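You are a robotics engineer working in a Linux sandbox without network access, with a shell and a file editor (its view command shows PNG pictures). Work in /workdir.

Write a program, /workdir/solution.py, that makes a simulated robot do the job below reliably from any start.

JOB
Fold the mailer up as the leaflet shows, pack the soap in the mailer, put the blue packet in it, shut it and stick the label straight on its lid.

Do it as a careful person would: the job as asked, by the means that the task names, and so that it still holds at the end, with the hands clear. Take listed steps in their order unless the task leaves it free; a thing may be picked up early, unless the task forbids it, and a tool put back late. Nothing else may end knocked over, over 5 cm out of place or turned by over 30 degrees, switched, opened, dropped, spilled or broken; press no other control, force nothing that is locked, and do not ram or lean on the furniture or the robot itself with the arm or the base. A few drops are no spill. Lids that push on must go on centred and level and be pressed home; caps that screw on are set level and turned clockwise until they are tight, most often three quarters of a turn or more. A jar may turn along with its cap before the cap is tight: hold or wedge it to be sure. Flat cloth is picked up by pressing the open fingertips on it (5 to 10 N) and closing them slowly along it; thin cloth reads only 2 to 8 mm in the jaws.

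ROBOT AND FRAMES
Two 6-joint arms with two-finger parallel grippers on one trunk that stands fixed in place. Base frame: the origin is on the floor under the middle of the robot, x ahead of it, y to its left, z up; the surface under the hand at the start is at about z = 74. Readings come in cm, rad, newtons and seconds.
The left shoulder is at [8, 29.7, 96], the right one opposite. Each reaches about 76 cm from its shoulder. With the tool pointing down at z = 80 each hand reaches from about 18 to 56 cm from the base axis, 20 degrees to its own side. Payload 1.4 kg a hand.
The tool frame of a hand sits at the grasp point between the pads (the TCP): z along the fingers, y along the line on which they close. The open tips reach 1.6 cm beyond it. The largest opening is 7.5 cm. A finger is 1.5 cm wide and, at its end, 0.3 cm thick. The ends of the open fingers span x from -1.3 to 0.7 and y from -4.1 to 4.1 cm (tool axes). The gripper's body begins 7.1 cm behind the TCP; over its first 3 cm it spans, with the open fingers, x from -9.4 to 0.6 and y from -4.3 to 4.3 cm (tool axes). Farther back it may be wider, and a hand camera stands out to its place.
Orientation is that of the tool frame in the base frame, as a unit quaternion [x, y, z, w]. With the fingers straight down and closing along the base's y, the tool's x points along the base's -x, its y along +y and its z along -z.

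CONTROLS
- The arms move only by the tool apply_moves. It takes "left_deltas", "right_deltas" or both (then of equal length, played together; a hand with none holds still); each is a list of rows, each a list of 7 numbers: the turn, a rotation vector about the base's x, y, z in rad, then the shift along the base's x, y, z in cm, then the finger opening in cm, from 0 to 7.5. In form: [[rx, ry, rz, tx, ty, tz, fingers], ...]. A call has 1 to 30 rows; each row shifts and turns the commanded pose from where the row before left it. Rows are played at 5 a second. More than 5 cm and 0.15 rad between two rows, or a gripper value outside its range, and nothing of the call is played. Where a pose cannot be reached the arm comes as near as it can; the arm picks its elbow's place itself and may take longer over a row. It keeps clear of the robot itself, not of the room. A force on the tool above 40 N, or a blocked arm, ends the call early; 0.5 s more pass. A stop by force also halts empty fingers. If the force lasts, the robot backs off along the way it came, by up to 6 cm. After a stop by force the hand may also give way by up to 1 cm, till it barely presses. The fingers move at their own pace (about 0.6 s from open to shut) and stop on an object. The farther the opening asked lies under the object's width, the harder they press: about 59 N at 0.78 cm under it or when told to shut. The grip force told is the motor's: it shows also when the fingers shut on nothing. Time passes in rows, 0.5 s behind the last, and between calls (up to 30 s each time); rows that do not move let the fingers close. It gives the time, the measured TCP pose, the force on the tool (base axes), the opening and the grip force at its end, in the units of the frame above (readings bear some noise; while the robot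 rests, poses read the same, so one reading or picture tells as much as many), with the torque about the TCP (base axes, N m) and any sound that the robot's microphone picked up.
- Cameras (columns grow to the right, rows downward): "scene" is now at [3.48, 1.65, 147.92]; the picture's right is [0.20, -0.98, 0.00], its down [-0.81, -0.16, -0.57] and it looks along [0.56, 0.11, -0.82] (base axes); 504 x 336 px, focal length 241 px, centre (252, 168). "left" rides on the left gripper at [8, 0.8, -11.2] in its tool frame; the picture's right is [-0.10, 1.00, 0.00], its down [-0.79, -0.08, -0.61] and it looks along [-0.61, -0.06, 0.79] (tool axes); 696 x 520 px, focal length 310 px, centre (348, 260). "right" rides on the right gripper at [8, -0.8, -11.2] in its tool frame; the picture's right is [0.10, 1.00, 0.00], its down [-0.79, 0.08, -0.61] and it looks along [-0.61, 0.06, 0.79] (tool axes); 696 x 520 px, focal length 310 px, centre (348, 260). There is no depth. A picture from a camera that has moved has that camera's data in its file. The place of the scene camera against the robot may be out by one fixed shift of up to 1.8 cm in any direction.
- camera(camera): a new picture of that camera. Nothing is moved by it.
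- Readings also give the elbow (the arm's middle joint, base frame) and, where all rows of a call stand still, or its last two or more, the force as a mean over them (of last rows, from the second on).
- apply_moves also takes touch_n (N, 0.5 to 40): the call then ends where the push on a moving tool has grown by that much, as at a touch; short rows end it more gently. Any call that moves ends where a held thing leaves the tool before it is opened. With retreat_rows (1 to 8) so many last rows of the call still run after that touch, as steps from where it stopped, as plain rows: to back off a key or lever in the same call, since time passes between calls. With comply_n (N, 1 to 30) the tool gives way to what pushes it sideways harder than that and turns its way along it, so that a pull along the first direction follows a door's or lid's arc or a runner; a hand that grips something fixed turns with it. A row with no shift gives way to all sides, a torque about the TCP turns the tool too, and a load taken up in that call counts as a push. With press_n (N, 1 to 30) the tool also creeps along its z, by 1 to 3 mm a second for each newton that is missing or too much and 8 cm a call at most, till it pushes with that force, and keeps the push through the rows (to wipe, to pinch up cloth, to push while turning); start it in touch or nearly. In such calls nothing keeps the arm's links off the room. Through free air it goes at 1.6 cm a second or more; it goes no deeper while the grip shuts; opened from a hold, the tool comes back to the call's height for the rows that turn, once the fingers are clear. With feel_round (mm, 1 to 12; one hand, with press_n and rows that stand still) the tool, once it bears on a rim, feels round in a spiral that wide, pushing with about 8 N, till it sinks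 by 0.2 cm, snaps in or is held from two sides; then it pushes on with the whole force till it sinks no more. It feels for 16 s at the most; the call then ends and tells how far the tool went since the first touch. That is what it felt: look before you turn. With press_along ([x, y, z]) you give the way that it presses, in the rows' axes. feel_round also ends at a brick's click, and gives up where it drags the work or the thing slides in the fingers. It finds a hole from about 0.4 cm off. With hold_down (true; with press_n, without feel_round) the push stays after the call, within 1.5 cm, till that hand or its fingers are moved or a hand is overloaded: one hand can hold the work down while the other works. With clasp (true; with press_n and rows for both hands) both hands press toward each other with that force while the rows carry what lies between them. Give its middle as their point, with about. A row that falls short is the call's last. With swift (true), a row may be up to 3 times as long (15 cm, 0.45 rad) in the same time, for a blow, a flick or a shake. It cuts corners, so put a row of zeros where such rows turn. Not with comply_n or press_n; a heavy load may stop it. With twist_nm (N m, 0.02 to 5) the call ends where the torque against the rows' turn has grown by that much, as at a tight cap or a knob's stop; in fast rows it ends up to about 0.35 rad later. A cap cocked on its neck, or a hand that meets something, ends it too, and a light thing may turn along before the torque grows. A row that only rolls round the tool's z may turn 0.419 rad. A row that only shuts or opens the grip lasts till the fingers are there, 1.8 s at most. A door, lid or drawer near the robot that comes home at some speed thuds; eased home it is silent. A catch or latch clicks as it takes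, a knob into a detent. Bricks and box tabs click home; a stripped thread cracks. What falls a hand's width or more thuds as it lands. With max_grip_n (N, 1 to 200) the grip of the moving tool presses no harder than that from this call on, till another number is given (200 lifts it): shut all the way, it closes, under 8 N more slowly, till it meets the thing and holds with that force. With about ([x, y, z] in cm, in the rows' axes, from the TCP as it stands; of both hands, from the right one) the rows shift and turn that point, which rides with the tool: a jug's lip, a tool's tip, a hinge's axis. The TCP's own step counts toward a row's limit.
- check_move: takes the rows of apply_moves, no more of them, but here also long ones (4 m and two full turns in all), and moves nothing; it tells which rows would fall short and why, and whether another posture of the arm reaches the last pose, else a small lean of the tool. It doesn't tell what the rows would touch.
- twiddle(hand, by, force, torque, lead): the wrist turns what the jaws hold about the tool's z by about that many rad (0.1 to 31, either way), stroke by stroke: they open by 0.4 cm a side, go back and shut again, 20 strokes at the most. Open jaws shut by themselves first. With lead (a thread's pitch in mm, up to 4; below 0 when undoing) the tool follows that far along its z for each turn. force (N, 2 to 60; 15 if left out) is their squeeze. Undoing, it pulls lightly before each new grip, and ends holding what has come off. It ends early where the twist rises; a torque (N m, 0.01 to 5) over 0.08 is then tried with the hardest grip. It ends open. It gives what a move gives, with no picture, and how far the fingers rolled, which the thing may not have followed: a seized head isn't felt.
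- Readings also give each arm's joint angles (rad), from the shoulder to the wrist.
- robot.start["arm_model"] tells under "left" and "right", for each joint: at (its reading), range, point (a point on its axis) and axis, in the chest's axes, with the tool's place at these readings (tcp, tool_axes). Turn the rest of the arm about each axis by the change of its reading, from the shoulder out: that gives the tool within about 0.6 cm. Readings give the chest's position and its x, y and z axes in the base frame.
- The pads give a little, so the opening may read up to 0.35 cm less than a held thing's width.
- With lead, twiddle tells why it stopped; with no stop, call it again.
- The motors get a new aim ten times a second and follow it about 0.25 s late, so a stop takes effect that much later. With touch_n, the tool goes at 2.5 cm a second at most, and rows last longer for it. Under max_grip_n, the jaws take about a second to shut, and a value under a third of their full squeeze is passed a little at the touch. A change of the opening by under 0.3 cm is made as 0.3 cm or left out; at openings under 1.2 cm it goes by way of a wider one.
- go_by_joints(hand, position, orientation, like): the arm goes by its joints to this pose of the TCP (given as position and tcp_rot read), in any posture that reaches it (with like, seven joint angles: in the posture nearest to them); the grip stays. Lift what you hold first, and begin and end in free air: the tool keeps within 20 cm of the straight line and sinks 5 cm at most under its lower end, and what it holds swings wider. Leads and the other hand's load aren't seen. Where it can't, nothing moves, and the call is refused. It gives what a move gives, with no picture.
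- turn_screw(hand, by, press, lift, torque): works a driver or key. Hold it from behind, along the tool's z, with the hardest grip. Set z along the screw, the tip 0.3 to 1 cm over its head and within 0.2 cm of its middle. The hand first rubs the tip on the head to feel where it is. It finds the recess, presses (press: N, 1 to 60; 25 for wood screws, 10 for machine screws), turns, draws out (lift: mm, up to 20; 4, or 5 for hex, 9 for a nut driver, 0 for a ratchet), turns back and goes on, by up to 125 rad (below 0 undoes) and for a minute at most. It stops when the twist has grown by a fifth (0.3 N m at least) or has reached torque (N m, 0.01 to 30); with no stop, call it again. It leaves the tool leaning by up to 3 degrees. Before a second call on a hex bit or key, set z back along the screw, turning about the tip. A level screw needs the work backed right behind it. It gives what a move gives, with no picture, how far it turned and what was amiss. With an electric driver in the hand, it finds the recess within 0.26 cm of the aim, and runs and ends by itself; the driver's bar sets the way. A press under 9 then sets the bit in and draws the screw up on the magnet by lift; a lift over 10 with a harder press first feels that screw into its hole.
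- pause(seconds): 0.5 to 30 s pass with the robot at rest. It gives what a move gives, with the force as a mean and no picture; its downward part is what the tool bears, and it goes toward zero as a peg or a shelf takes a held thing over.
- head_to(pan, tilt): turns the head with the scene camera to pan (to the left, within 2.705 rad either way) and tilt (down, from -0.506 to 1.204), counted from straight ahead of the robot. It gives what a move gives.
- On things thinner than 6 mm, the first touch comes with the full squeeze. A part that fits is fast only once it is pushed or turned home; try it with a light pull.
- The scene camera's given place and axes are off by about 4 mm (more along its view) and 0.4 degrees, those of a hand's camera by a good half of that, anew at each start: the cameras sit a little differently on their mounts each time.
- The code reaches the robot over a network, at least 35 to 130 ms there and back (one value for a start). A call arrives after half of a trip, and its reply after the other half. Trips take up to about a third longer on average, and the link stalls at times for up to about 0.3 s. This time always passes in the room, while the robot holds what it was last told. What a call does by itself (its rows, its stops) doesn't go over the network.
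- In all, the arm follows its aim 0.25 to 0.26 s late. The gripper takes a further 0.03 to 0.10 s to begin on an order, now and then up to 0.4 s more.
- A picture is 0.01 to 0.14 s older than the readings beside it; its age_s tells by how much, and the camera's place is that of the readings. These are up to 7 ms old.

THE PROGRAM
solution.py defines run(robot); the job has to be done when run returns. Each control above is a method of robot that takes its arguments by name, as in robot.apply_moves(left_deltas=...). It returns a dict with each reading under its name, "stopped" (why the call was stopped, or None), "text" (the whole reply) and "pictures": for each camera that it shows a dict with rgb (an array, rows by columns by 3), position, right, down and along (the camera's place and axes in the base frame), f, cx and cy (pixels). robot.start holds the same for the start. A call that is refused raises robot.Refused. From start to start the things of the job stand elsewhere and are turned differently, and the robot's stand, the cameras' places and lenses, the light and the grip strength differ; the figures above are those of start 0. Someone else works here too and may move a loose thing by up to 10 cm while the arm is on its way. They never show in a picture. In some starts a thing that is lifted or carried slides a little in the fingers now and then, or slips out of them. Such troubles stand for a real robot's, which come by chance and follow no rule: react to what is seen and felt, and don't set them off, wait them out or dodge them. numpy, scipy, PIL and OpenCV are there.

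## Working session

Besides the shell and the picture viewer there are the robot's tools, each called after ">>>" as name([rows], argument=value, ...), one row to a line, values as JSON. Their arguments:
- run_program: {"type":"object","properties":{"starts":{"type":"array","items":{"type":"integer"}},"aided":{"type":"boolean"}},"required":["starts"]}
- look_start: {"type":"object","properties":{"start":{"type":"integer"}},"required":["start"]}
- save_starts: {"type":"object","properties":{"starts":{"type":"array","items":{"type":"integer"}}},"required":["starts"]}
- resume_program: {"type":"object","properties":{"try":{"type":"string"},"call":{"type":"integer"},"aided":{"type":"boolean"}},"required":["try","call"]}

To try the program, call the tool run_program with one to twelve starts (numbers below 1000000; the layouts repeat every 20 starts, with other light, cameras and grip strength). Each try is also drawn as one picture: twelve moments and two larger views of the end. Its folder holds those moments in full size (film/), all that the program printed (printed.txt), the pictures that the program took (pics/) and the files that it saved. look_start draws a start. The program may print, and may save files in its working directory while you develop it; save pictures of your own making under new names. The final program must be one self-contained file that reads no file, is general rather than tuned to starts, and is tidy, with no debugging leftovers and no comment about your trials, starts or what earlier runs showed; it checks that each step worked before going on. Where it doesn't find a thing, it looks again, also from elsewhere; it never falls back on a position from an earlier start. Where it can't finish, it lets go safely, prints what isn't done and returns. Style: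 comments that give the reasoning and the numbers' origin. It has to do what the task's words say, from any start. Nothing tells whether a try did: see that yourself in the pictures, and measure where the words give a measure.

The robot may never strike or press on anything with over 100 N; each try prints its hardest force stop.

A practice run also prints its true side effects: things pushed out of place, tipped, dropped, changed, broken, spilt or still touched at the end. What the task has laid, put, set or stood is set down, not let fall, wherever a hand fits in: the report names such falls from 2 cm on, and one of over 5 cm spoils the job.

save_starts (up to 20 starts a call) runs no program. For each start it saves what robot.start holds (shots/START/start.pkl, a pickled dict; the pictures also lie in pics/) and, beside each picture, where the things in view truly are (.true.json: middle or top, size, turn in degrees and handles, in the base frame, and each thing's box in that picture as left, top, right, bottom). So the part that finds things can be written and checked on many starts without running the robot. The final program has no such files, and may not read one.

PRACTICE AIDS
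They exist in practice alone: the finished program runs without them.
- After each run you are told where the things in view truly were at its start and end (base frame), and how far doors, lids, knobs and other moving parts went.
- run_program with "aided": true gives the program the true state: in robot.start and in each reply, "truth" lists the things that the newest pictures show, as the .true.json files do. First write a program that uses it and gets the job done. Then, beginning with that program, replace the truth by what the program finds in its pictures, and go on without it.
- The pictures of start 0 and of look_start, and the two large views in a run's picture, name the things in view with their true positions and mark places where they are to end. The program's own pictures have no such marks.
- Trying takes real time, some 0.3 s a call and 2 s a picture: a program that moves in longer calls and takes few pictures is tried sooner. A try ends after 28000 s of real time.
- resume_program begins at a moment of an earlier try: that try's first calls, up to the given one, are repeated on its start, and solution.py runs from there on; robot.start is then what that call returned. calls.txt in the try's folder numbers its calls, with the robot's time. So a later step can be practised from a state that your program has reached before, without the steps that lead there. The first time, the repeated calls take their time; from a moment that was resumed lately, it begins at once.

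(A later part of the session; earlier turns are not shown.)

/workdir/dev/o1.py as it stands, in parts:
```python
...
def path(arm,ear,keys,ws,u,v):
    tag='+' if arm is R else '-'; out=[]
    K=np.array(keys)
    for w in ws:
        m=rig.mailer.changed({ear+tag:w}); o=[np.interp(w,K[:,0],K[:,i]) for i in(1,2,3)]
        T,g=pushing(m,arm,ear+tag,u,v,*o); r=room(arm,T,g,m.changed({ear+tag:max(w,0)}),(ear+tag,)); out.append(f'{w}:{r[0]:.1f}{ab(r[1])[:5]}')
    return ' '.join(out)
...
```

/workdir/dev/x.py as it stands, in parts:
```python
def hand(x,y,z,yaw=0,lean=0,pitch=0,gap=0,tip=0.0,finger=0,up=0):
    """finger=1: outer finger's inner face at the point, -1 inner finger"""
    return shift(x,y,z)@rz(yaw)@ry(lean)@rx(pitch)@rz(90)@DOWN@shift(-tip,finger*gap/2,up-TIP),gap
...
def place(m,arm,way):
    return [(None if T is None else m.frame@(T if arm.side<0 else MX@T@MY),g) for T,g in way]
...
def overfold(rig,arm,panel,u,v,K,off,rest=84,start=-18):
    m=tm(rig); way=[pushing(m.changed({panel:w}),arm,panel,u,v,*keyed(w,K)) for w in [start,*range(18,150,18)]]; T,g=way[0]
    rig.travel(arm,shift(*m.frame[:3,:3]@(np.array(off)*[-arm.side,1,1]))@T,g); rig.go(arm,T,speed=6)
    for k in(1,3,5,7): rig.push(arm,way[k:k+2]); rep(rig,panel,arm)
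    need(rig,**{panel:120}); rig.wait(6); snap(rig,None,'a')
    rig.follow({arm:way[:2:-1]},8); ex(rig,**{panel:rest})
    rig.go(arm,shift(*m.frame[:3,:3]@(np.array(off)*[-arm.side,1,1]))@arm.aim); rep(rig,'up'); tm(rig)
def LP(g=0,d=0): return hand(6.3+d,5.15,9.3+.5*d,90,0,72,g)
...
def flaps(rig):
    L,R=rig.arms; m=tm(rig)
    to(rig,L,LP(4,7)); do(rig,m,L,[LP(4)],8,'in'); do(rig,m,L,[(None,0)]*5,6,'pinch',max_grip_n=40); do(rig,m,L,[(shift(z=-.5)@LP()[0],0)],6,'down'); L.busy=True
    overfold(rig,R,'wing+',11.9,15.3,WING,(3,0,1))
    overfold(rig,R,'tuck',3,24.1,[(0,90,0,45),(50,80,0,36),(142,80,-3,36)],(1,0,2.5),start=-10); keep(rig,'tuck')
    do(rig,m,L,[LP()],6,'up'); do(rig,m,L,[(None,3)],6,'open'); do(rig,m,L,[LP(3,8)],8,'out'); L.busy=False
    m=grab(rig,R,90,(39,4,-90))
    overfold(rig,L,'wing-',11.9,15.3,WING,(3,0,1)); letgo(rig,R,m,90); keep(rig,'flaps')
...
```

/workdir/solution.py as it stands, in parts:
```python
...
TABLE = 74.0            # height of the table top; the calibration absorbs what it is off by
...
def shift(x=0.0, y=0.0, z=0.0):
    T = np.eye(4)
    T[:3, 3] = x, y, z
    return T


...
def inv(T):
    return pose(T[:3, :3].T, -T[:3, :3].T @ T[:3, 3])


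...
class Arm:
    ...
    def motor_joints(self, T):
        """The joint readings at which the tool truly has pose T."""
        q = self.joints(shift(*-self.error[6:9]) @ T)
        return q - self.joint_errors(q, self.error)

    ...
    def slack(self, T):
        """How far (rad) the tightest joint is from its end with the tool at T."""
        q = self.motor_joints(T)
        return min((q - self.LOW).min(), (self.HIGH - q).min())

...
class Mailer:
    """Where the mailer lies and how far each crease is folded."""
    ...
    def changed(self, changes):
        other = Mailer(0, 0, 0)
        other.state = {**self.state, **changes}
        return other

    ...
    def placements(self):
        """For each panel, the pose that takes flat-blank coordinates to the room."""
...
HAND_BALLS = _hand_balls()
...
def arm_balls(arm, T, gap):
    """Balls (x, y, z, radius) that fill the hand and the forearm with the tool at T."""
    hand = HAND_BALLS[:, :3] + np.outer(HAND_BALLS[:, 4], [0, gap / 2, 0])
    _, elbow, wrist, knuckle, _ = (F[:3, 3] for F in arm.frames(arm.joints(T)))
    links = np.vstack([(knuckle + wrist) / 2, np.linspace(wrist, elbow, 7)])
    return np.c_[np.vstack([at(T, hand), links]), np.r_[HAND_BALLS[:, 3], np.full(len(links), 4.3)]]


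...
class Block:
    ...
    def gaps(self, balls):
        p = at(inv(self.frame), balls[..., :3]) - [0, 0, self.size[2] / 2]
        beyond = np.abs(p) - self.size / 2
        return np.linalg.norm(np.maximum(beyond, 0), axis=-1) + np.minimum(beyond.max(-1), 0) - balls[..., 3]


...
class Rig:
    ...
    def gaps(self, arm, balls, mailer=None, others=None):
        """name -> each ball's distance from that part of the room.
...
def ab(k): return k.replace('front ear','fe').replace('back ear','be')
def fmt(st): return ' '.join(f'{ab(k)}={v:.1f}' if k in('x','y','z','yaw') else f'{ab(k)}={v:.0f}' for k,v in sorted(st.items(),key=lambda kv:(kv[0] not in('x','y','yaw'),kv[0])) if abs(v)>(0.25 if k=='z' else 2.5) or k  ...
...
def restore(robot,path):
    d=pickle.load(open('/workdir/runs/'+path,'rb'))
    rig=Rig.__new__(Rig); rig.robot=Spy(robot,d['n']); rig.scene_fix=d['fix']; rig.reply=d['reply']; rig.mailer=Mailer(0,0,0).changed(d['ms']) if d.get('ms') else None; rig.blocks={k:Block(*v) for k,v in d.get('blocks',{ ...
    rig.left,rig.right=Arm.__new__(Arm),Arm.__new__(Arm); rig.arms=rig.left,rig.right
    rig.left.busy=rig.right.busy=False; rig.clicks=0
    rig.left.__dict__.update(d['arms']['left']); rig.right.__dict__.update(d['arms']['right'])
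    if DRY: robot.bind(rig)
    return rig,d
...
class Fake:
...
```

```bash
cd /workdir; cat dev/lib/e_rig.py dev/dbg.py dev/e.py; cat dev/mk.sh dev/dry dev/lg
```

```text
# --------------------------------------------------------------------------- moving

class Rig:
    """The robot, moved and read in true (calibrated) coordinates."""

    def __init__(self, robot):
        self.robot = robot
        self.left, self.right = Arm("left", robot.start), Arm("right", robot.start)
        self.arms = self.left, self.right
        self.reply = robot.start
        self.scene_fix = np.eye(4)
        self.mailer = None          # the latest estimate of its state
        self.clicks = 0             # how many have been heard
        self.blocks = {}            # other things to keep clear of

    def note(self, reply):
        self.reply = reply
        self.clicks += reply["text"].count("click")
        for arm in self.arms:
            arm.take_reading(reply)
        return reply

    def steps(self, ways, speed):
        """For each arm, the (reading, gap) that it is to have after each row.

        The arms pass their (pose, gap) waypoints in step; None keeps what went before. speed is
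        in cm a second; a hand turns 3 degrees in the time that it goes 1 cm.
        """
        steps = {arm: [] for arm in ways}
        last = {arm: (arm.command, arm.gap_command) for arm in ways}
        for k in range(max(map(len, ways.values()))):
            legs, count = {}, 1
            for arm, way in ways.items():
                T, gap = way[k] if k < len(way) else (None, None)
                A, B = last[arm][0], last[arm][0] if T is None else arm.to_reading(T)
                last[arm] = B, last[arm][1] if gap is None else float(gap)
                legs[arm] = A, B
                d, w = map(np.linalg.norm, step_between(A, B))
                count = max(count, int(np.ceil(max(d / min(speed / 5, 4.0),
                                                   w / min(np.radians(3 * speed / 5), 0.13)))))
            for arm, (A, B) in legs.items():
                steps[arm] += [(blend(A, B, (i + 1) / count), last[arm][1]) for i in range(count)]
        return steps

    def follow(self, ways, speed=10.0, carrying=False, **options):
        """Play the waypoints. Returns why the robot stopped early, or None."""
        steps = self.steps(ways, speed)
        while any(steps.values()):
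            for arm, ahead in steps.items():
                starts = [arm.command] + [T for T, _ in ahead]
                options[arm.name + "_deltas"] = [
                    [*np.concatenate(step_between(A, B)[::-1]).tolist(), gap]
                    for A, (B, gap) in zip(starts, ahead[:30])]
            stopped = self.note(self.robot.apply_moves(**options))["stopped"]
            row = re.search(r"row (\d+)", stopped or "")
            played = max(int(row[1]), 1) if row else 30
            for arm, ahead in steps.items():
                arm.command, arm.gap_command = ahead[:played][-1]
                steps[arm] = ahead[played:]
                if stopped:
                    if steps[arm]:
                        steps[arm].insert(0, (blend(arm.reading, arm.command, 0.6), arm.gap_command))
                    arm.command = arm.reading.copy()
            # Card that slides off a pushing finger is reported as a held thing that got away.
            if stopped and (carrying or "left the tool" not in stopped):
                return stopped
        return None

    def go(self, arm, T=None, gap=None, speed=10.0, **options):
        return self.follow({arm: [(T, gap)]}, speed, **options)

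    def push(self, arm, way, speed=8.0):
        """Follow the waypoints against a load, aiming ahead by what the soft wrist gives."""
        for T, gap in way:
            for _ in range(3):
                give = at(arm.aim, FINGERTIP) - at(arm.here, FINGERTIP)
                if self.go(arm, shift(*0.9 * np.clip(give, -3, 3) * [1, 1, 0.5]) @ T, gap, speed):
                    raise Failed(f"the {arm.name} hand was stopped")
                if np.linalg.norm(at(arm.here, FINGERTIP) - at(T, FINGERTIP)) < 0.6:
                    break

    def settle(self, arm, T, within=0.08):
        """In free air: take out what friction and sag leave between the aim and the tool."""
        for _ in range(3):
            if np.linalg.norm(at(arm.here, FINGERTIP) - at(T, FINGERTIP)) < within:
                break
            arm.command = blend(arm.command, arm.reading, 0.7)
            self.go(arm, T)

    def swing(self, arm, T, gap=None, start=None):
        """Waypoints to T along which the joints turn evenly, and so stay within their ranges."""
        a = arm.joints(arm.command) if start is None else arm.motor_joints(start)
        b = arm.motor_joints(T)
        count = int(np.abs((b - a) * [1.2, 1.2, 1, 1, 1, 0.8]).max() / 0.1) + 1
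        return [(arm.to_true(arm.frames(a + (b - a) * (k + 1) / count)[-1]), gap)
                for k in range(count)]

    def other(self, arm):
        return self.right if arm is self.left else self.left

    def gaps(self, arm, balls, mailer=None, others=None):
        """name -> each ball's distance from that part of the room.

        mailer and others (the other arm's balls) stand in for how these are now.
        """
        other, mailer = self.other(arm), mailer or self.mailer
        if others is None:
            others = arm_balls(other, other.here, other.gap)
        gaps = {name: block.gaps(balls) for name, block in self.blocks.items()}
        gaps["table"] = balls[:, 2] - balls[:, 3] - TABLE
        # The robot holds a hand back when it comes within about 2 cm of the robot's own parts.
        gaps["trunk"] = TRUNK.gaps(balls) - 2.0
        gaps["arm"] = ball_gaps(balls, others) - 2.0
        if mailer is not None:
            gaps.update(panel_gaps(mailer, balls))
        return gaps

    def choose(self, arm, options, mailers=(), beside=()):
        """The way, out of (cost, way) options, that best keeps its distance and stays in reach.

        mailers are the mailer's states along the way (or, for one pose, while the hand stays
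        there), and beside is the other arm's way. The fingertips are meant to touch.
        """
        other = self.other(arm)
        others = np.vstack([arm_balls(other, T, gap) for T, gap in beside or [(self.rest_pose(other), 0)]])
        mailers = list(mailers) or [self.mailer]
        best, chosen = -np.inf, None
        for cost, way in sorted(options, key=lambda option: option[0]):
            room = min([2.0] + [10 * arm.slack(T) - 0.8 for T, _ in way])
            for k in range(max(len(way), len(mailers))):
                if room - cost <= best:
                    break
                balls = arm_balls(arm, *way[min(k, len(way) - 1)])
                for name, gap in self.gaps(arm, balls, mailers[min(k, len(mailers) - 1)], others).items():
                    room = min(room, (gap + TOUCHING if name in PANELS or name == "table" else gap).min())
            if room - cost > best and room > -0.6:
                best, chosen = room - cost, way
        if chosen is None:
            raise Failed(f"no room for the {arm.name} hand")
        return chosen

    def clearance(self, arm, balls):
        return min(gap.min() for gap in self.gaps(arm, balls).values())

    def route(self, arm, goal, gap):
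        """Waypoints of a short way to goal that keeps clear of everything known."""
        start, gaps = arm.aim, {gap, arm.gap_command}

        def balls(T):
            return np.vstack([arm_balls(arm, T, g) for g in gaps])

        for name, room in self.gaps(arm, arm_balls(arm, goal, gap)).items():
            if room.min() < -0.7:
                raise Failed(f"the {name} is in the {arm.name} hand's way")
        ends = [(T[:3, 3], self.clearance(arm, balls(T))) for T in (start, goal)]

        def leg(A, B):
            """The waypoints, and by how much they come too near to something."""
            way = self.swing(arm, B, gap, A)
            last, worst = A, 0.0
            for T, _ in way:
                for P in (blend(last, T, 0.5), T):
                    wanted = min([2.0] + [room - 0.2 + 0.15 * np.linalg.norm(P[:3, 3] - p) for p, room in ends])
                    worst = max(worst, wanted - self.clearance(arm, balls(P)))
                if worst > 1:
                    break
                last = T
            return way, worst

        def stages(T, outward):
            """Poses over, beside and before T that the hand can go to straight."""
            found = [(T, [], 0.0)]
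            for x, y, z in ((0, 0, 6), (0, 7, 3), (-5, 0, 5), (0, 0, 14), (0, 12, 10), (-7, 8, 8), (0, 0, 21),
                            (0, 20, 6), (-4, 14, 18)):
                S = shift(x, y * arm.side, z) @ T
                if arm.slack(S) > 0.02:
                    found.append((S, *(leg(T, S) if outward else leg(S, T))))
            return [stage for stage in found if stage[2] <= 1]

        best = leg(start, goal)
        if best[1] > 0:
            arriving = stages(goal, False)
            pairs = [(a, b) for a in stages(start, True) for b in arriving][1:]
            pairs.sort(key=lambda pair: 30 * (pair[0][2] + pair[1][2]) + np.linalg.norm(
                np.diff([T[:3, 3] for T in (start, pair[0][0], pair[1][0], goal)], axis=0), axis=1).sum())
            for (A, first, miss_a), (B, last, miss_b) in pairs:
                if max(miss_a, miss_b) < best[1]:
                    middle, miss = leg(A, B)
                    if miss < best[1]:
                        best = first + middle + last, max(miss, miss_a, miss_b)
        if best[1] > 1:
            raise Failed(f"no free way for the {arm.name} hand")
        return best[0]

    def travel(self, arm, T, gap=None, speed=22.0):
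        """Go through free air to T."""
        if arm.slack(T) < 0:
            raise Failed(f"a place is out of the {arm.name} hand's reach")
        gap = arm.gap_command if gap is None else gap
        try:
            way = self.route(arm, T, gap)
        except Failed:
            other = self.other(arm)
            if other.busy:
                raise
            self.follow({other: self.route(other, self.rest_pose(other), other.gap_command)}, speed)
            way = self.route(arm, T, gap)
        if self.follow({arm: way}, speed):
            raise Failed(f"the {arm.name} hand was stopped on its way")
        if np.linalg.norm(arm.command[:3, 3] - arm.reading[:3, 3]) > 0.4:
            # Pressing, and rows that fall short, shift the robot's own count of the command.
            arm.command = arm.reading.copy()
            self.go(arm, T)

    def wait(self, seconds=0.5):
        self.note(self.robot.pause(seconds=seconds))

    def look(self, arm):
        picture = self.robot.camera(camera=arm.name)["pictures"][arm.name]
        reading = camera_pose(picture) @ inv(arm.mount)
        view = View(picture, arm.camera_at(reading))
        view.reading = reading
        return view

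    def overview(self):
        picture = self.robot.camera(camera="scene")["pictures"]["scene"]
        return View(picture, camera_pose(picture) @ self.scene_fix)

    def rest_pose(self, arm):
        """High and to the side: clear of the table's things and of the scene camera's view."""
        return shift(22, 52 * arm.side, 96) @ rz(50 * arm.side) @ DOWN


# --------------------------------------------------------------------------- calibration

def calibration_poses(arm, target, count):
    """Tool poses whose camera looks at the target, with wrist postures as unlike as can be."""
    rng = np.random.default_rng(0)
    options = []
    for _ in range(1500):
        R = rz(rng.uniform(-180, 180)) @ rx(rng.uniform(-35, 35)) @ ry(rng.uniform(-35, 25)) @ DOWN
        sight = R[:3, :3] @ unit([-0.4, 0, 0.92])       # the middle of what the fingers leave free
        T = shift(*(target - rng.uniform(22, 32) * sight - at(R, arm.mount[:3, 3]))) @ R
        hand = at(T, [[0, 0, 0], [10, 0, -12], [-9, 0, -8], [-4, 0, -20]])
        # Over the label feeder, and short of the leaflet that stands behind the blank.
        if T[2, 3] > TABLE + 11 and hand[:, 0].max() < 54 and hand[:, 0].min() > 20 \
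                and sight[2] < -0.65 and arm.slack(T) > 0.2:
            options.append(T)
    if len(options) < count:
        raise Failed("the mailer lies out of the hands' reach")
    postures = np.array([arm.joints(T) * [1.5, 1, 1, 1.5, 1.5, 0.7] for T in options])
    chosen = [int(np.argmax([T[2, 3] - 10 * T[2, 2] for T in options]))]
    while len(chosen) < count:
        chosen.append(int(np.linalg.norm(postures[:, None] - postures[chosen], axis=2).min(1).argmax()))
    return [options[k] for k in sorted(chosen, key=lambda k: postures[k, 5])]


def fit_errors(arms, shots, mailer):
    """Fit the arms' errors and the blank's place to camera poses measured against the blank.

    Each shot is (arm, tool reading, camera pose in the blank's frame, weights). Returns the
    blank and how badly each shot fits.
    """
    def unpack(v):
        errors = {arm: v[3 + 15 * k:18 + 15 * k] * Arm.SPREAD for k, arm in enumerate(arms)}
        return errors, Mailer(mailer["x"] + 3 * v[0], mailer["y"] + 3 * v[1], mailer["yaw"] + 3 * v[2])

    def misses(v):
        errors, blank = unpack(v)
        rows = []
        for arm, reading, camera, weights in shots:
            d, w = step_between(np.eye(4), inv(blank.frame @ camera) @ arm.camera_at(reading, errors[arm]))
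            rows.append(weights @ np.r_[d, np.degrees(w)])
        return np.array(rows)

    v = np.concatenate([np.zeros(3)] + [arm.error / Arm.SPREAD for arm in arms])
    v = least_squares(lambda v: np.r_[misses(v).ravel(), v], v, max_nfev=5).x
    errors, blank = unpack(v)
    for arm in arms:
        arm.error = errors[arm]
    return blank, np.sqrt((misses(v) ** 2).mean(1))


def calibrate(rig):
    """Find the flat blank and use it as a target to learn where hands and cameras truly are."""
    rig.follow({arm: rig.swing(arm, rig.rest_pose(arm), 0) for arm in rig.arms}, 22)
    rig.note(rig.robot.head_to(pan=0.1, tilt=1.05))
    scene = rig.overview()
    told = scene.camera
    blank = find_blank(scene)
    if blank is None:
        raise Failed("no flat mailer in sight")
    blank, _ = fit_mailer([scene], blank, dict(x=2, y=2, yaw=5), (4, 3))
    shots = []
    for arm in rig.arms:
        for T in calibration_poses(arm, at(blank.frame, [0, 4, 0]), 7):
            rig.follow({arm: rig.swing(arm, T) + [(None, None)] * 2}, 22)
            view = rig.look(arm)
            weights = locate_camera(view, blank, (40, 25, 12, 5, 3))
            if weights is not None:
                shots.append((arm, view.reading, inv(blank.frame) @ view.camera, weights))
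                if sum(shot[0] is arm for shot in shots) == 1:
                    blank, _ = fit_errors(rig.arms, shots, blank)
        rig.follow({arm: rig.swing(arm, rig.rest_pose(arm))}, 22)
    blank, misses = fit_errors(rig.arms, shots, blank)
    log("cal", misses, blank["x"], blank["y"], blank["yaw"], "\n", rig.left.error, "\n", rig.right.error)
    locate_camera(scene, blank, (8, 4, 3))
    rig.scene_fix = inv(told) @ scene.camera
    return blank


import pickle, os, time
np.set_printoptions(precision=2,suppress=True,linewidth=220)
def log(*a):
    if DRY: return print(*a) if '!!' in str(a[0]) else None
    with open('log.txt','a') as f: print(*[round(float(x),2) if isinstance(x,(float,np.floating)) else x for x in a],file=f)
TN={'front wall':'front','back wall':'back','lid':'lid','tuck flap':'tuck'}
for _s,_t in(('right','+'),('left','-')):
    for _a,_b in(('front ear','front ear'),('back ear','back ear'),('lid wing','wing'),('outer wall','side'),('wall top','rim'),('inner wall','inner')): TN[_s+' '+_a]=_b+_t
def truth(reply):
    o={}; piv={}
    for t in reply.get('truth',[]):
        if t['name']=='mailer': o.update(x=t['centre'][0],y=t['centre'][1],yaw=t['yaw'],tilt=t['tilt'],z=round(t['centre'][2]-74.15,2))
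        elif t['name'][7:] in TN: o[TN[t['name'][7:]]]=t['now']; piv[TN[t['name'][7:]]]=t['pivot']
    if 'x' in o and len(piv)>3 and o['tilt']<2:
        pl=Mailer(0,0,0).changed({k:o[k] for k in piv}).placements(); A=[[0,0]]; B=[[o['x'],o['y']]]
        for k,p in piv.items():
            par,h,_=PANELS[k]; q=par; ok=True
            while q!='floor': ok&=q in piv; q=PANELS[q][0]
            if ok: A.append(at(pl[par],h[:3,3]+[0,15.435 if 'wing' in k else 7.8 if 'back ear' in k else -7.8 if 'front ear' in k else 0,0])[:2]); B.append(p[:2])
        A=np.array(A)@[1,1j]; B=np.array(B)@[1,1j]; r=np.sum((B-B.mean())*np.conj(A-A.mean()))+150*np.exp(1j*np.radians(o['yaw'])); r/=abs(r); c=B.mean()-r*A.mean()
        o.update(x=c.real,y=c.imag,yaw=np.degrees(np.angle(r)))
    return o
def ab(k): return k.replace('front ear','fe').replace('back ear','be')
def fmt(st): return ' '.join(f'{ab(k)}={v:.1f}' if k in('x','y','z','yaw') else f'{ab(k)}={v:.0f}' for k,v in sorted(st.items(),key=lambda kv:(kv[0] not in('x','y','yaw'),kv[0])) if abs(v)>(0.25 if k=='z' else 2.5) or k in('x','y'))
def rep(rig,tag,*arms):
    L=rig.reply
    ex=[l[:70] for l in L['text'].split('\n') if not l.startswith(('left','right','time','chest','head'))]
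    s=''
    for a in arms:
        d,w=step_between(a.command,a.reading)
        s+=f" {a.name[0]}:e{np.round(d,1).tolist()} {np.degrees(np.linalg.norm(w)):.1f} F{np.round(a.force).astype(int).tolist()} g{a.gap}".replace(', ',',')
    t=truth(L); c={k:v for k,v in t.items() if abs(v-LAST.get(k,0))>(0.35 if k in'xyz' else 1.9)}; LAST.update(c)
    log(f"{L.get('time'):.0f} {tag}{s} |",*[f'{ab(k)}={v:.1f}' if k in'xyz' else f'{ab(k)}={v:.0f}' for k,v in c.items()],*ex)
LAST={}
CHECK=False; SEEN=set()
class Spy:
    """counts calls and keeps every picture with its truth"""
    def __init__(s,robot,n=0): s._r=robot; s.start=robot.start; s.Refused=robot.Refused; s.n=n; s.cam=None
    def __getattr__(s,k):
        f=getattr(s._r,k)
        def g(**kw):
            if k=='apply_moves' and CHECK:
                s.n+=1; t=s._r.check_move(**{a:b for a,b in kw.items() if 'deltas' in a})['text']
                if t[:40] not in SEEN or 'short' in t: log('   CHECK',t[:300].replace('\n',' ')); SEEN.add(t[:40])
            s.n+=1; r=f(**kw)
            if k=='camera': s.cam=r
            return r
        return g
def keep(rig,tag,**extra):
    if DRY: return print('keep',tag,rig.reply['time'])
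    pickle.dump(dict(n=rig.robot.n,fix=rig.scene_fix,ms=rig.mailer and rig.mailer.state,blocks={k:(b.frame,b.size) for k,b in rig.blocks.items()},reply={k:v for k,v in rig.reply.items() if k!='pictures'},arms={a.name:dict(a.__dict__) for a in rig.arms},**extra),open(f'keep_{tag}.pkl','wb')); log('KEEP',tag,'call',rig.robot.n)
def restore(robot,path):
    d=pickle.load(open('/workdir/runs/'+path,'rb'))
    rig=Rig.__new__(Rig); rig.robot=Spy(robot,d['n']); rig.scene_fix=d['fix']; rig.reply=d['reply']; rig.mailer=Mailer(0,0,0).changed(d['ms']) if d.get('ms') else None; rig.blocks={k:Block(*v) for k,v in d.get('blocks',{}).items()}
    rig.left,rig.right=Arm.__new__(Arm),Arm.__new__(Arm); rig.arms=rig.left,rig.right
    rig.left.busy=rig.right.busy=False; rig.clicks=0
    rig.left.__dict__.update(d['arms']['left']); rig.right.__dict__.update(d['arms']['right'])
    if DRY: robot.bind(rig)
    return rig,d
def snap(rig,arm,tag):
    if DRY: return
    v=rig.look(arm) if arm else rig.overview()
    pickle.dump(dict(rgb=v.rgb.astype(np.uint8),camera=v.camera,f=v.f,cx=v.centre[0]+.5,cy=v.centre[1]+.5,truth=rig.robot.cam.get('truth')),open(f'view_{rig.robot.n:03d}_{tag}.pkl','wb'))
    log('   pic',rig.robot.n); return v
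def near(rig,arm,T,gap,n=3,skip=()):
    g=rig.gaps(arm,arm_balls(arm,T,gap)); B=np.vstack([HAND_BALLS,np.full((8,5),-30)])
    return f'slack {arm.slack(T):.2f} '+' '.join(f"{ab(k)}:{g[k].min():.1f}@{B[g[k].argmin(),0]:.0f},{TIP-B[g[k].argmin(),2]:.0f}" for k in sorted(g,key=lambda k:g[k].min()) [:n+len(skip)] if k not in skip)
DRY=False
_follow=Rig.follow
def follow(s,ways,speed=10.0,**o):
    for arm,way in ways.items():
        worst=(9,'')
        for T,g in way:
            if T is None: continue
            g=arm.gap_command if g is None else g
            G=s.gaps(arm,arm_balls(arm,T,g)); G['table']=G['table'][len(HAND_BALLS)-24:]
            for k in G:
                if k not in PANELS and not(k=='arm' and len(ways)>1): worst=min(worst,(G[k].min(),k))
            worst=min(worst,(10*arm.slack(T),'slack'))
        if worst[0]<0:
            import traceback; log(f'   !! {arm.name} {worst[1]} {worst[0]:.1f}',[f'{f.name}:{f.line[:40]}' for f in traceback.extract_stack() if f.name not in('follow','go','do','to','travel')][-1])
    return _follow(s,ways,speed,**o)
Rig.follow=follow
class Fake:
    Refused=Exception; start=None
    def bind(s,rig): s.rig=rig; s.P={a.name:a.command.copy() for a in rig.arms}; s.g={a.name:a.gap_command for a in rig.arms}; s.t=0
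    def reply(s,stop=None):
        r=dict(text='',stopped=stop,time=round(s.t))
        for n,T in s.P.items(): r.update({n+'_tcp_rot':Rotation.from_matrix(T[:3,:3]).as_quat(),n+'_position':T[:3,3].copy(),n+'_ft_force':[0,0,0],n+'_finger_gap':s.g[n]})
        return r
    def pause(s,seconds): s.t+=seconds; return s.reply()
    def apply_moves(s,**k):
        for a in s.rig.arms:
            for r in k.get(a.name+'_deltas',[]):
                T=s.P[a.name]; s.P[a.name]=T=pose(cv2.Rodrigues(np.array(r[:3],float))[0]@T[:3,:3],T[:3,3]+r[3:6]); s.g[a.name]=r[6]; s.t+=.2
                if 'touch_n' in k and s.rig.gaps(a,arm_balls(a,a.to_true(T),r[6]))['table'].min()<0.1: return s.reply('touch')
        s.t+=.6; return s.reply()
def guarded(f):
    def g(robot):
        try: f(robot)
        except Exception:
            import traceback
            if DRY: raise
            log(''.join(traceback.format_exc().splitlines(True)[-6:]))
    return g
def resync(rig,n):
    if DRY: return
    rig.note(rig.robot.start); rig.robot.n=n
    for a in rig.arms: a.command=a.reading.copy(); a.gap_command=0 if a.gap<1.5 else a.gap
@guarded
def run(robot):
    rig,d=restore(robot,'046_start3/keep_packed.pkl'); L,R=rig.arms
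    flaps(rig); shut(rig,R); need(rig,lid=120)
    label(rig,on_table(54.75,-26.32,-86))
#!/bin/bash
cd /workdir; cat dev/lib/*.py dev/dbg.py "$@" > solution.py; python3 -c "import ast;ast.parse(open('solution.py').read())"
#!/bin/bash
cd /workdir; dev/mk.sh dev/x.py dev/e.py; python3 -c "
import solution as s; s.DRY=True; s.run(s.Fake())" 2>&1 | grep -v '^ *[~^]*$' | tail -${1:-25} | cut -c1-200
#!/bin/bash
cd /workdir; d=$(ls -d runs/* | tail -1); echo $d; cat $d/log.txt | tail -n ${1:-200} | cut -c1-${2:-250}; tail -n 8 $d/printed.txt
```

```bash
cd /workdir; dev/lg 40 220; ls runs/047_start3 runs/047_start3/film runs/047_start3/pics; cat dev/lib/c_vision.py
```

```text
runs/047_start3
603 in l:e[-0.2,-0.1,0.0] 0.4 F[0,0,0] g3.99 | x=39.7 y=4.5 yaw=-91 rim-=80 be-=89 inner-=99 side-=90 back=89 fe-=89 front=90
606 pinch l:e[-0.2,-0.1,0.0] 0.5 F[0,-1,0] g0.22 |
607 down l:e[-0.2,-0.2,0.4] 1.0 F[-3,2,6] g0.23 |
617 wing+ r:e[0.6,-0.3,-0.2] 3.1 F[4,0,-1] g0.0 | yaw=-93 wing+=18 rim+=80 be+=89 side+=90
619 wing+ r:e[0.5,-0.1,0.0] 2.5 F[2,-1,0] g0.0 | wing+=71 inner+=99
622 wing+ r:e[-0.4,-0.5,-0.4] 1.3 F[-2,-2,1] g0.0 | wing+=109
624 wing+ r:e[-0.4,-0.3,-0.5] 1.0 F[-2,0,1] g0.0 | wing+=147
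   pic 292
635 up | wing+=86
644 tuck r:e[1.5,-0.6,-0.1] 5.3 F[5,-3,1] g0.0 | tuck=15
649 tuck r:e[3.4,0.4,1.2] 10.2 F[5,-1,6] g0.0 | x=39.3 tuck=29 lid=2
654 tuck r:e[4.3,1.9,2.6] 13.8 F[7,1,12] g0.0 | tuck=38
659 tuck r:e[4.2,2.2,3.1] 14.2 F[4,-2,17] g0.0 | tuck=44
    need(rig,**{panel:120}); rig.wait(6); snap(rig,None,'a')
    ~~~~^^^^^^^^^^^^^^^^^^^
  File "solution.py", line 1035, in need
    if tm(rig)[k]<0.6*v: raise Failed(k)
                         ^^^^^^^^^^^^^^^
<run_path>.Failed: tuck

runs/047_start3:
calls.txt
film
film.png
log.txt
pics
printed.txt
solution.py
view_292_a.pkl

runs/047_start3/film:
00_421s.png
01_444s.png
02_468s.png
03_468s.png
04_493s.png
05_520s.png
06_550s.png
07_583s.png
08_613s.png
09_613s.png
10_631s.png
11_659s.png

runs/047_start3/pics:
327_left.json
327_left.png
346_scene.json
346_scene.png
# --------------------------------------------------------------------------- seeing

class View:
    """A picture together with the pose of the camera that took it."""

    def __init__(self, picture, camera):
        self.rgb = np.asarray(picture["rgb"], np.float32)
        self.camera = camera
        self.f = picture["f"]
        self.centre = np.array([picture["cx"], picture["cy"]]) - 0.5
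        self.soft = cv2.GaussianBlur(self.rgb, (0, 0), 0.8)
        # Card is redder than it is green, the table top the other way round, and greys are
        # neither. Dividing by the brightness takes shadows out.
        red, green = self.soft[..., 0], self.soft[..., 1]
        self.hue = (red - green) / (red + green + 20)
        self.warmth = red - self.soft[..., 2]

    def pixels(self, points, camera=None):
        p = at(inv(self.camera if camera is None else camera), points)
        return p[..., :2] / np.maximum(p[..., 2:], 0.1) * self.f + self.centre

    def on_level(self, pixels, z):
        """Where the rays through these pixels meet the level plane at height z."""
        flat = (np.asarray(pixels, float) - self.centre) / self.f
        rays = np.concatenate([flat, np.ones_like(flat[..., :1])], -1) @ self.camera[:3, :3].T
        return self.camera[:3, 3] + rays * (z - self.camera[2, 3]) / np.minimum(rays[..., 2:], -1e-3)

    def sample(self, image, pixels):
        return map_coordinates(image, [pixels[..., 1], pixels[..., 0]], order=1, cval=np.nan)

    def top_view(self, image, z):
        """An image laid onto the level plane z, over the map of the table."""
        uv = self.pixels(np.dstack([MAP_XY, np.full(MAP_XY.shape[:2], z)])).astype(np.float32)
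        return cv2.remap(image, uv[..., 0], uv[..., 1], cv2.INTER_LINEAR)


CARD_HUE, TABLE_HUE = 0.035, -0.05      # card reads about 0.10, the table about -0.12
MAP_STEP, MAP_ORIGIN = 0.4, np.array([-10.0, -70.0])
MAP_XY = np.dstack(np.meshgrid(np.arange(250), np.arange(350))) * MAP_STEP + MAP_ORIGIN


def find_blank(view):
    """Match the flat blank's shape to the card-coloured part of a top view."""
    hue = view.top_view(view.hue, TABLE + CARD)
    votes = ((hue > CARD_HUE) & (hue < 0.25)).astype(np.float32) - (hue < TABLE_HUE)
    half = int(29 / MAP_STEP)
    votes = cv2.copyMakeBorder(votes, half, half, half, half, cv2.BORDER_CONSTANT, value=0)
    best = (0.0, None)
    for yaw in range(-180, 180, 3):
        shape = np.zeros((2 * half + 1,) * 2, np.float32)
        for _, _, outline in PANELS.values():
            corners = outline @ rz(yaw)[:2, :2].T / MAP_STEP + half
            cv2.fillPoly(shape, [np.round(corners).astype(np.int32)], 1.0)
        # Only a band along the outline counts: card within it, table without.
        band = np.ones((11, 11))
        pattern = 2 * shape - cv2.erode(shape, band) - cv2.dilate(shape, band)
        _, score, _, place = cv2.minMaxLoc(cv2.matchTemplate(votes, pattern, cv2.TM_CCORR))
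        score /= np.abs(pattern).sum()
        if score > best[0]:
            best = (score, Mailer(*(MAP_ORIGIN + MAP_STEP * np.array(place)), yaw))
    return best[1] if best[0] > 0.45 else None


def _edge_samples():
    """For each panel, points 6 mm apart along its outline and their outward normals."""
    samples = {}
    for name, (_, _, outline) in PANELS.items():
        points, normals = [], []
        for a, b in zip(outline, np.roll(outline, -1, 0)):
            count = int(np.linalg.norm(b - a) / 0.6)
            if count > 1:
                points += [a + (b - a) * (k + 0.5) / count for k in range(count)]
                normals += [unit([b[1] - a[1], a[0] - b[0], 0])] * count
        samples[name] = np.c_[points, np.zeros(len(points))], np.array(normals)
    return samples


EDGE_SAMPLES = _edge_samples()


class Outline:
    """The mailer's outline against the table in one view, paired with edges in the picture."""

    def __init__(self, view, mailer, reach):
        self.view = view
        placed = mailer.placements()
        cover = np.zeros(view.hue.shape, np.uint8)
        names, points, inner, outer, along = [], [], [], [], []
        for index, (name, T) in enumerate(placed.items()):
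            # The cut edges are dark, so what shows is the outline of the face toward the camera.
            face = CARD if at(inv(T), view.camera[:3, 3])[2] > 0 else 0.0
            outline = PANELS[name][2]
            corners = view.pixels(at(T, np.c_[outline, np.full(len(outline), face)]))
            cv2.fillPoly(cover, [np.round(corners.clip(-9e3, 9e3)).astype(np.int32)], 1)
            p, n = EDGE_SAMPLES[name]
            p = p + [0, 0, face]
            names += [index] * len(p)
            points.append(p)
            inner.append(at(T, p))
            outer.append(at(T, p + 0.02 * n))
            along.append(at(T, p + 0.02 * np.cross(UP, n)))
        uv = view.pixels(np.vstack(inner))
        normal = unit(view.pixels(np.vstack(along)) - uv)[:, ::-1] * [1, -1]
        normal *= np.sign(((view.pixels(np.vstack(outer)) - uv) * normal).sum(1))[:, None]
        free = view.sample(cover.astype(np.float32), uv + 3 * normal) == 0
        uv, normal = uv[free], normal[free]

        # Along each normal, take the steepest fall in warmth that has card within and table without.
        offsets = np.arange(-reach - 7, reach + 7.1, 0.5)
        line = uv[:, None] + offsets[:, None] * normal[:, None]
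        warmth, hue = view.sample(view.warmth, line), view.sample(view.hue, line)
        fall = np.nan_to_num(np.roll(warmth, 1, 1) - np.roll(warmth, -1, 1))
        fits = (np.roll(hue, 6, 1) > CARD_HUE) & (
            np.fmin(np.roll(hue, -7, 1), np.roll(hue, -14, 1)) < TABLE_HUE)
        score = fall * fits * (np.abs(offsets) <= reach)
        rows, k = np.arange(len(uv)), score.argmax(1)
        a, b, c = fall[rows, k - 1], fall[rows, k], fall[rows, k + 1]
        fine = np.clip(0.25 * (a - c) / np.minimum(a - 2 * b + c, -1e-6), -0.5, 0.5)
        found = score[rows, k] > 3
        self.panel = np.array(names)[free][found]
        self.points = np.vstack(points)[free][found]
        self.normal = normal[found]
        self.seen = (uv + normal * (offsets[k] + fine)[:, None])[found]

    def misses(self, mailer, camera=None):
        """Pixels between each outline point and the edge that it was paired with."""
        T = np.array(list(mailer.placements().values()))[self.panel]
        points = np.einsum("nij,nj->ni", T[:, :3, :3], self.points) + T[:, :3, 3]
        return ((self.view.pixels(points, camera) - self.seen) * self.normal).sum(1)


def soften(misses, scale):
    """Residuals whose squares grow only slowly beyond scale, so wrong pairs do little harm."""
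    return np.sign(misses) * np.sqrt(np.log1p((misses / scale) ** 2))


def locate_camera(view, mailer, reaches):
    """Move view.camera until the known mailer fits the picture.

    Returns how well each direction of the pose is pinned down (a weight matrix), or None.
    """
    for reach in reaches:
        outline, start, scale = Outline(view, mailer, reach), view.camera, max(0.5, reach / 6)
        fit = least_squares(lambda v: np.r_[soften(outline.misses(mailer, start @ twist(v)), scale),
                                            v * [0.5, 0.5, 0.5, 0.2, 0.2, 0.2]],
                            np.zeros(6), max_nfev=12)
        view.camera = start @ twist(fit.x)
    good = np.abs(outline.misses(mailer)) < 0.7
    if good.sum() < 70 or good.mean() < 0.75:
        return None
    # The arm repeats its pose to about 0.4 mm and 0.08 degrees, however sharp the picture is.
    spread = np.linalg.inv(fit.jac.T @ fit.jac) + np.diag([0.04] * 3 + [0.08] * 3) ** 2
    return np.linalg.cholesky(np.linalg.inv(spread)).T


def fit_mailer(views, mailer, spreads, reaches=(16, 8, 4, 3)):
    """Adjust the parts of the mailer's state named in spreads (their likely errors) to the views.

    Returns the new state and, for each panel, how many of its outline points agree with it.
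    """
    keys = list(spreads)
    scales = np.array([spreads[k] for k in keys])
    start = np.array([mailer[k] for k in keys])
    v = np.zeros(len(keys))

    def state(v):
        return mailer.changed(dict(zip(keys, start + v * scales)))

    for reach in reaches:
        outlines, scale = [Outline(view, state(v), reach) for view in views], max(1.0, reach / 4)
        v = least_squares(lambda v: np.concatenate(
            [soften(o.misses(state(v)), scale) for o in outlines] + [0.7 * v]), v, max_nfev=10).x
    agreeing = np.concatenate([o.panel[np.abs(o.misses(state(v))) < 2] for o in outlines])
    return state(v), dict(zip(PANELS, np.bincount(agreeing, minlength=len(PANELS))))
```

```bash
cd /workdir; cat dev/off.py; cat > dev/o7.py <<'E'
import sys; sys.path.insert(0,'/workdir')
import solution as s
from solution import *
s.DRY=True
rig,d=restore(Fake(),'046_start3/keep_packed.pkl'); L,R=rig.arms
m0=rig.mailer
print(fmt(m0.state))
Lb=arm_balls(L,*place(m0,L,[LP()])[0])
def TP(w,p,flip,r=2.3,u=6.2,lid=0):
    P=Mailer(0,0,0).changed(dict(back=90,lid=lid,tuck=w)).placements()['tuck']; P0=Mailer(0,0,0).changed(dict(back=90)).placements()['tuck']
    T=hand(u,5.15,15.42+r,90*flip,0,p*flip)[0]
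    return shift(z=-TABLE)@P@inv(P0)@shift(z=TABLE)@T,0
B=np.vstack([HAND_BALLS,np.full((8,5),-30)])
for yaw in(-90,-110,-70):
  m=m0.changed(dict(yaw=yaw))
  for flip in(1,-1):
    for p in(45,60,75,90):
        o=[]
        for w in(0,45,90,115,140):
            T,g=place(m,R,[TP(w,p,flip)])[0]
            G=rig.gaps(R,arm_balls(R,T,0),m.changed(dict(tuck=w)),Lb); G.pop('tuck'); k=min(G,key=lambda k:G[k].min())
            q=R.motor_joints(T); j=np.minimum(q-R.LOW,R.HIGH-q).argmin()
            o.append(f'{R.slack(T):5.2f}q{j+1} {ab(k)[:6]:>6}:{G[k].min():4.1f}')
        print(yaw,flip,p,' | '.join(o))
E
dev/mk.sh dev/x.py dev/e.py; python3 dev/o7.py
```

```text
import sys;sys.path.insert(0,'/workdir')
from solution import *
class FR: start=None; Refused=Exception
rig,d=restore(FR,'021_start3/keep_drag.pkl'); L,R=rig.arms
for a in rig.arms: a.error=np.zeros(15)
def put(arm,h):
    T,g=place(rig.mailer,arm,[h])[0] if h else (rig.rest_pose(arm),0); arm.reading=arm.to_reading(T); arm.command=arm.reading.copy(); arm.gap=arm.gap_command=g
def chk(tag,arm,h,n=4,skip=(),**st):
    old=rig.mailer; rig.mailer=old.changed(ch(**st)); print(tag,near(rig,arm,*place(old,arm,[h])[0],n,skip)); rig.mailer=old
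def ch(**st):
    o={}
    for k,v in st.items():
        k=k.replace('fe','front ear').replace('be','back ear').replace('P','+').replace('M','-')
        for kk in ([k] if k in PANELS or k in('x','y','yaw') else [k+'+',k+'-']): o[kk]=v
    return o
def setm(x,y,yaw,**st): rig.mailer=Mailer(x,y,yaw).changed(ch(**st))
setm(30,4,-80); put(L,None); put(R,None)
x=40.2 y=4.4 yaw=-91.8 back=89 be+=89 be-=89 front=90 fe+=89 fe-=89 inner+=99 inner-=99 rim+=80 rim-=80 side+=90 side-=90
-90 1 45  0.71q4    lid: 1.9 |  0.75q3    lid: 2.2 | -0.23q4  trunk:-0.8 | -0.72q4 inner+:-0.0 | -0.87q4  table:-7.2
-90 1 60  0.51q5    lid: 1.8 |  0.70q3    lid: 2.1 | -0.22q4  trunk: 1.5 | -0.63q4  side+: 0.3 | -0.80q4  table:-4.2
-90 1 75  0.27q5  wing+: 1.7 |  0.45q5    lid: 1.9 | -0.13q4    lid: 2.0 | -0.45q4    lid: 1.8 | -0.60q4  table:-0.3
-90 1 90  0.13q5    lid: 1.6 |  0.17q5    lid: 1.9 | -0.00q4    lid: 2.0 | -0.06q4  wing+: 1.2 | -0.43q6  wing+: 0.2
-90 -1 45  0.13q6    lid: 1.8 |  0.24q6    lid: 2.0 | -0.16q4    lid: 2.1 | -0.63q4  wing+: 1.5 | -0.88q4  table:-2.8
-90 -1 60  0.07q6    lid: 1.2 |  0.24q6    lid: 1.5 | -0.03q4  wing+: 0.9 | -0.43q4  wing+: 0.5 | -0.71q4  wing+:-0.1
-90 -1 75 -0.20q6  wing+: 0.1 |  0.15q6  wing+:-0.2 |  0.12q4  wing+: 0.3 | -0.17q4  wing+: 0.2 | -0.41q4  wing+:-0.3
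-90 -1 90 -1.04q6  wing+:-0.6 | -0.25q6  wing+:-0.7 |  0.12q5  wing+:-0.0 |  0.12q5  wing+:-0.0 |  0.13q5  wing+:-0.3
-110 1 45  0.96q5    lid: 1.9 |  0.68q3    lid: 2.2 | -0.20q4  trunk:-4.1 | -0.74q4  trunk:-2.1 | -0.92q4  table:-6.9
-110 1 60  0.78q5    lid: 1.8 |  0.52q3    lid: 2.1 | -0.30q4  trunk:-3.4 | -0.71q4  trunk:-1.8 | -0.86q4  table:-3.4
-110 1 75  0.62q5  wing+: 1.7 |  0.43q4    lid: 1.9 | -0.33q4  trunk:-1.6 | -0.60q4  trunk:-0.7 | -0.70q4  table: 0.8
-110 1 90  0.18q4    lid: 1.6 | -0.01q4    lid: 1.9 | -0.26q4  trunk: 1.5 | -0.34q4  wing+: 1.2 | -0.43q6  wing+: 0.2
-110 -1 45 -0.33q6    lid: 1.8 | -0.05q6    lid: 2.0 | -0.33q4  trunk:-2.0 | -0.81q4  trunk:-0.7 | -1.03q4  table:-2.2
-110 -1 60 -0.45q6    lid: 1.2 | -0.02q6    lid: 1.5 | -0.28q4  trunk: 0.8 | -0.63q4  wing+: 0.5 | -0.84q4  wing+:-0.1
-110 -1 75 -0.70q6  wing+: 0.1 | -0.08q6  wing+:-0.2 | -0.16q4  wing+: 0.3 | -0.36q4  wing+: 0.2 | -0.51q4  wing+:-0.3
-110 -1 90 -1.04q6  wing+:-0.6 | -0.25q6  wing+:-0.7 | -0.01q4  wing+:-0.0 |  0.01q4  wing+:-0.0 |  0.02q4  wing+:-0.3
-70 1 45  0.05q4    lid: 1.9 |  0.55q6    lid: 2.2 | -0.11q4    lid: 2.3 | -0.65q4 inner+:-0.0 | -0.84q4  table:-8.2
-70 1 60  0.11q4    lid: 1.8 |  0.42q5    lid: 2.1 | -0.01q4    lid: 2.1 | -0.57q4  side+: 0.3 | -0.82q4  table:-6.1
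-70 1 75 -0.03q4  wing+: 1.7 |  0.12q5    lid: 1.9 |  0.09q5    lid: 2.0 | -0.53q4    lid: 1.8 | -0.85q4  table:-3.9
-70 1 90 -1.57q4    lid: 1.6 | -1.18q4    lid: 1.9 | -0.96q4    lid: 2.0 | -0.99q4  wing+: 1.2 | -1.22q4 feeder:-0.2
-70 -1 45  0.15q4    lid: 1.8 |  0.58q6    lid: 2.0 |  0.09q4    lid: 2.1 | -0.47q4  wing+: 1.5 | -0.77q4  table:-3.9
-70 -1 60  0.15q4    lid: 1.2 |  0.36q5    lid: 1.5 |  0.24q4  wing+: 0.9 | -0.34q4  wing+: 0.5 | -0.70q4  table:-0.9
-70 -1 75 -0.02q4  wing+: 0.1 |  0.09q5  wing+:-0.2 |  0.06q5  wing+: 0.3 | -0.29q4  wing+: 0.2 | -0.69q4  wing+:-0.3
-70 -1 90 -1.44q4  wing+:-0.6 | -1.52q4  wing+:-0.7 | -1.56q4  wing+:-0.0 | -1.56q4  wing+:-0.0 | -1.55q4  wing+:-0.3
```

```bash
cd /workdir; python3 - <<'E'
s=open('dev/x.py').read()
s=s.replace("overfold(rig,R,'tuck',3,24.1,[(0,90,0,45),(50,80,0,36),(142,80,-3,36)],(1,0,2.5),start=-10)","overfold(rig,R,'tuck',3,24.1,[(0,90,-35,30),(50,90,-35,30),(142,90,-25,30)],(1,0,2.5),start=-10)")
open('dev/x.py','w').write(s)
E
dev/dry
```

```text
keep tuck 53
keep flaps 87
keep shut 117
   !! right arm -0.2 step:def step(tag,way,speed=4,**o): rig.follo
   !! right trunk -0.6 step:def step(tag,way,speed=4,**o): rig.follo
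```

>>> resume_program(try="046_start3", call=274, aided=true)

```text
start 3: the program ran to its end; ended at 744 s after 91 calls; force stops 0; side effects: pk box lid is still touched; pk box flap is still touched; picture: runs/048_start3/film.png
truly, at the start (base frame, cm): mailer middle [37.1, 0.1, 74.1], turned -84.0 degrees; soap middle [57.1, 25.3, 74.9], turned -99.0 degrees; mailer inside top [37.5, 0.1, 74.3], turned -84.0 degrees; blue packet middle [35.8, 36.7, 74.8], turned -66.0 degrees; label middle [54.3, -26.1, 81.5], turned -86.0 degrees; mailer right front ear middle [30.6, -11.9, 74.1], turned to -0.0 degrees (shut 90.0, open 0.0); mailer right outer wall middle [38.3, -11.8, 74.1], turned to -0.0 degrees (shut 90.0, open 0.0); mailer front wall middle [29.3, -0.7, 74.1], turned to 0.0 degrees (shut 90.0, open 0.0); mailer right wall top middle [38.7, -14.8, 74.1], turned to -0.0 degrees (shut 90.0, open 0.0); mailer right inner wall middle [39.0, -17.7, 74.1], turned to 0.0 degrees (shut 90.0, open 0.0); mailer right back ear middle [45.9, -10.2, 74.1], turned to 0.0 degrees (shut 90.0, open 0.0); mailer left inner wall middle [35.2, 17.9, 74.1], turned to -0.0 degrees (shut 90.0, open 0.0); mailer back wall middle [44.8, 0.9, 74.1], turned to -0.0 degrees (shut 90.0, open 0.0); mailer left wall top middle [35.5, 15.0, 74.1], turned to -0.0 degrees (shut 90.0, open 0.0); mailer left outer wall middle [35.8, 12.0, 74.1], turned to -0.0 degrees (shut 90.0, open 0.0); mailer left front ear middle [28.3, 10.4, 74.1], turned to -0.0 degrees (shut 90.0, open 0.0)
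truly, at the end (base frame, cm): mailer middle [33.0, 4.1, 78.0], turned -91.0 degrees; soap middle [33.7, 1.1, 79.1], turned -89.0 degrees; mailer inside top [33.4, 4.1, 78.1], turned -91.0 degrees; blue packet middle [34.3, 8.0, 78.9], turned -177.0 degrees; mailer lid middle [37.6, 4.1, 88.1], turned to 9.7 degrees (shut 90.0, open 0.0); mailer tuck flap middle [34.8, 4.2, 92.0], turned to 107.8 degrees (shut 90.0, open 0.0); mailer right lid wing middle [35.6, -4.2, 88.0], turned to 86.0 degrees (shut 90.0, open 0.0); mailer right wall top middle [33.0, -4.9, 83.4], turned to 80.6 degrees (shut 90.0, open 0.0); mailer back wall middle [38.2, 4.1, 80.5], turned to 89.7 degrees (shut 90.0, open 0.0); mailer left lid wing middle [35.8, 12.5, 87.8], turned to 85.8 degrees (shut 90.0, open 0.0); mailer right inner wall middle [32.9, -4.5, 80.9], turned to 98.5 degrees (shut 90.0, open 0.0); mailer right back ear middle [35.8, -4.9, 80.5], turned to 89.4 degrees (shut 90.0, open 0.0); mailer right outer wall middle [32.9, -5.2, 80.7], turned to 89.5 degrees (shut 90.0, open 0.0); mailer left back ear middle [36.1, 13.1, 80.4], turned to 89.4 degrees (shut 90.0, open 0.0); mailer right front ear middle [30.0, -4.8, 80.6], turned to 89.4 degrees (shut 90.0, open 0.0); mailer front wall middle [27.9, 4.2, 80.7], turned to 89.5 degrees (shut 90.0, open 0.0)
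truly, parts that move: mailer right front ear turns from 90 (shut) to 0 (open) degrees: -0 at the start, -0 to 89.5 on the way, 89.4 at the end; mailer right outer wall turns from 90 (shut) to 0 (open) degrees: -0 at the start, -0 to 89.6 on the way, 89.5 at the end; mailer front wall turns from 90 (shut) to 0 (open) degrees: 0 at the start, 0 to 90.6 on the way, 89.5 at the end; mailer right wall top turns from 90 (shut) to 0 (open) degrees: -0 at the start, -0 to 80.6 on the way, 80.6 at the end; mailer right inner wall turns from 90 (shut) to 0 (open) degrees: 0 at the start, 0 to 98.6 on the way, 98.5 at the end; mailer right back ear turns from 90 (shut) to 0 (open) degrees: 0 at the start, 0 to 89.5 on the way, 89.4 at the end; mailer left inner wall turns from 90 (shut) to 0 (open) degrees: -0 at the start, -0 to 99.4 on the way, 99.4 at the end; mailer back wall turns from 90 (shut) to 0 (open) degrees: -0 at the start, -0 to 91.5 on the way, 89.7 at the end
```

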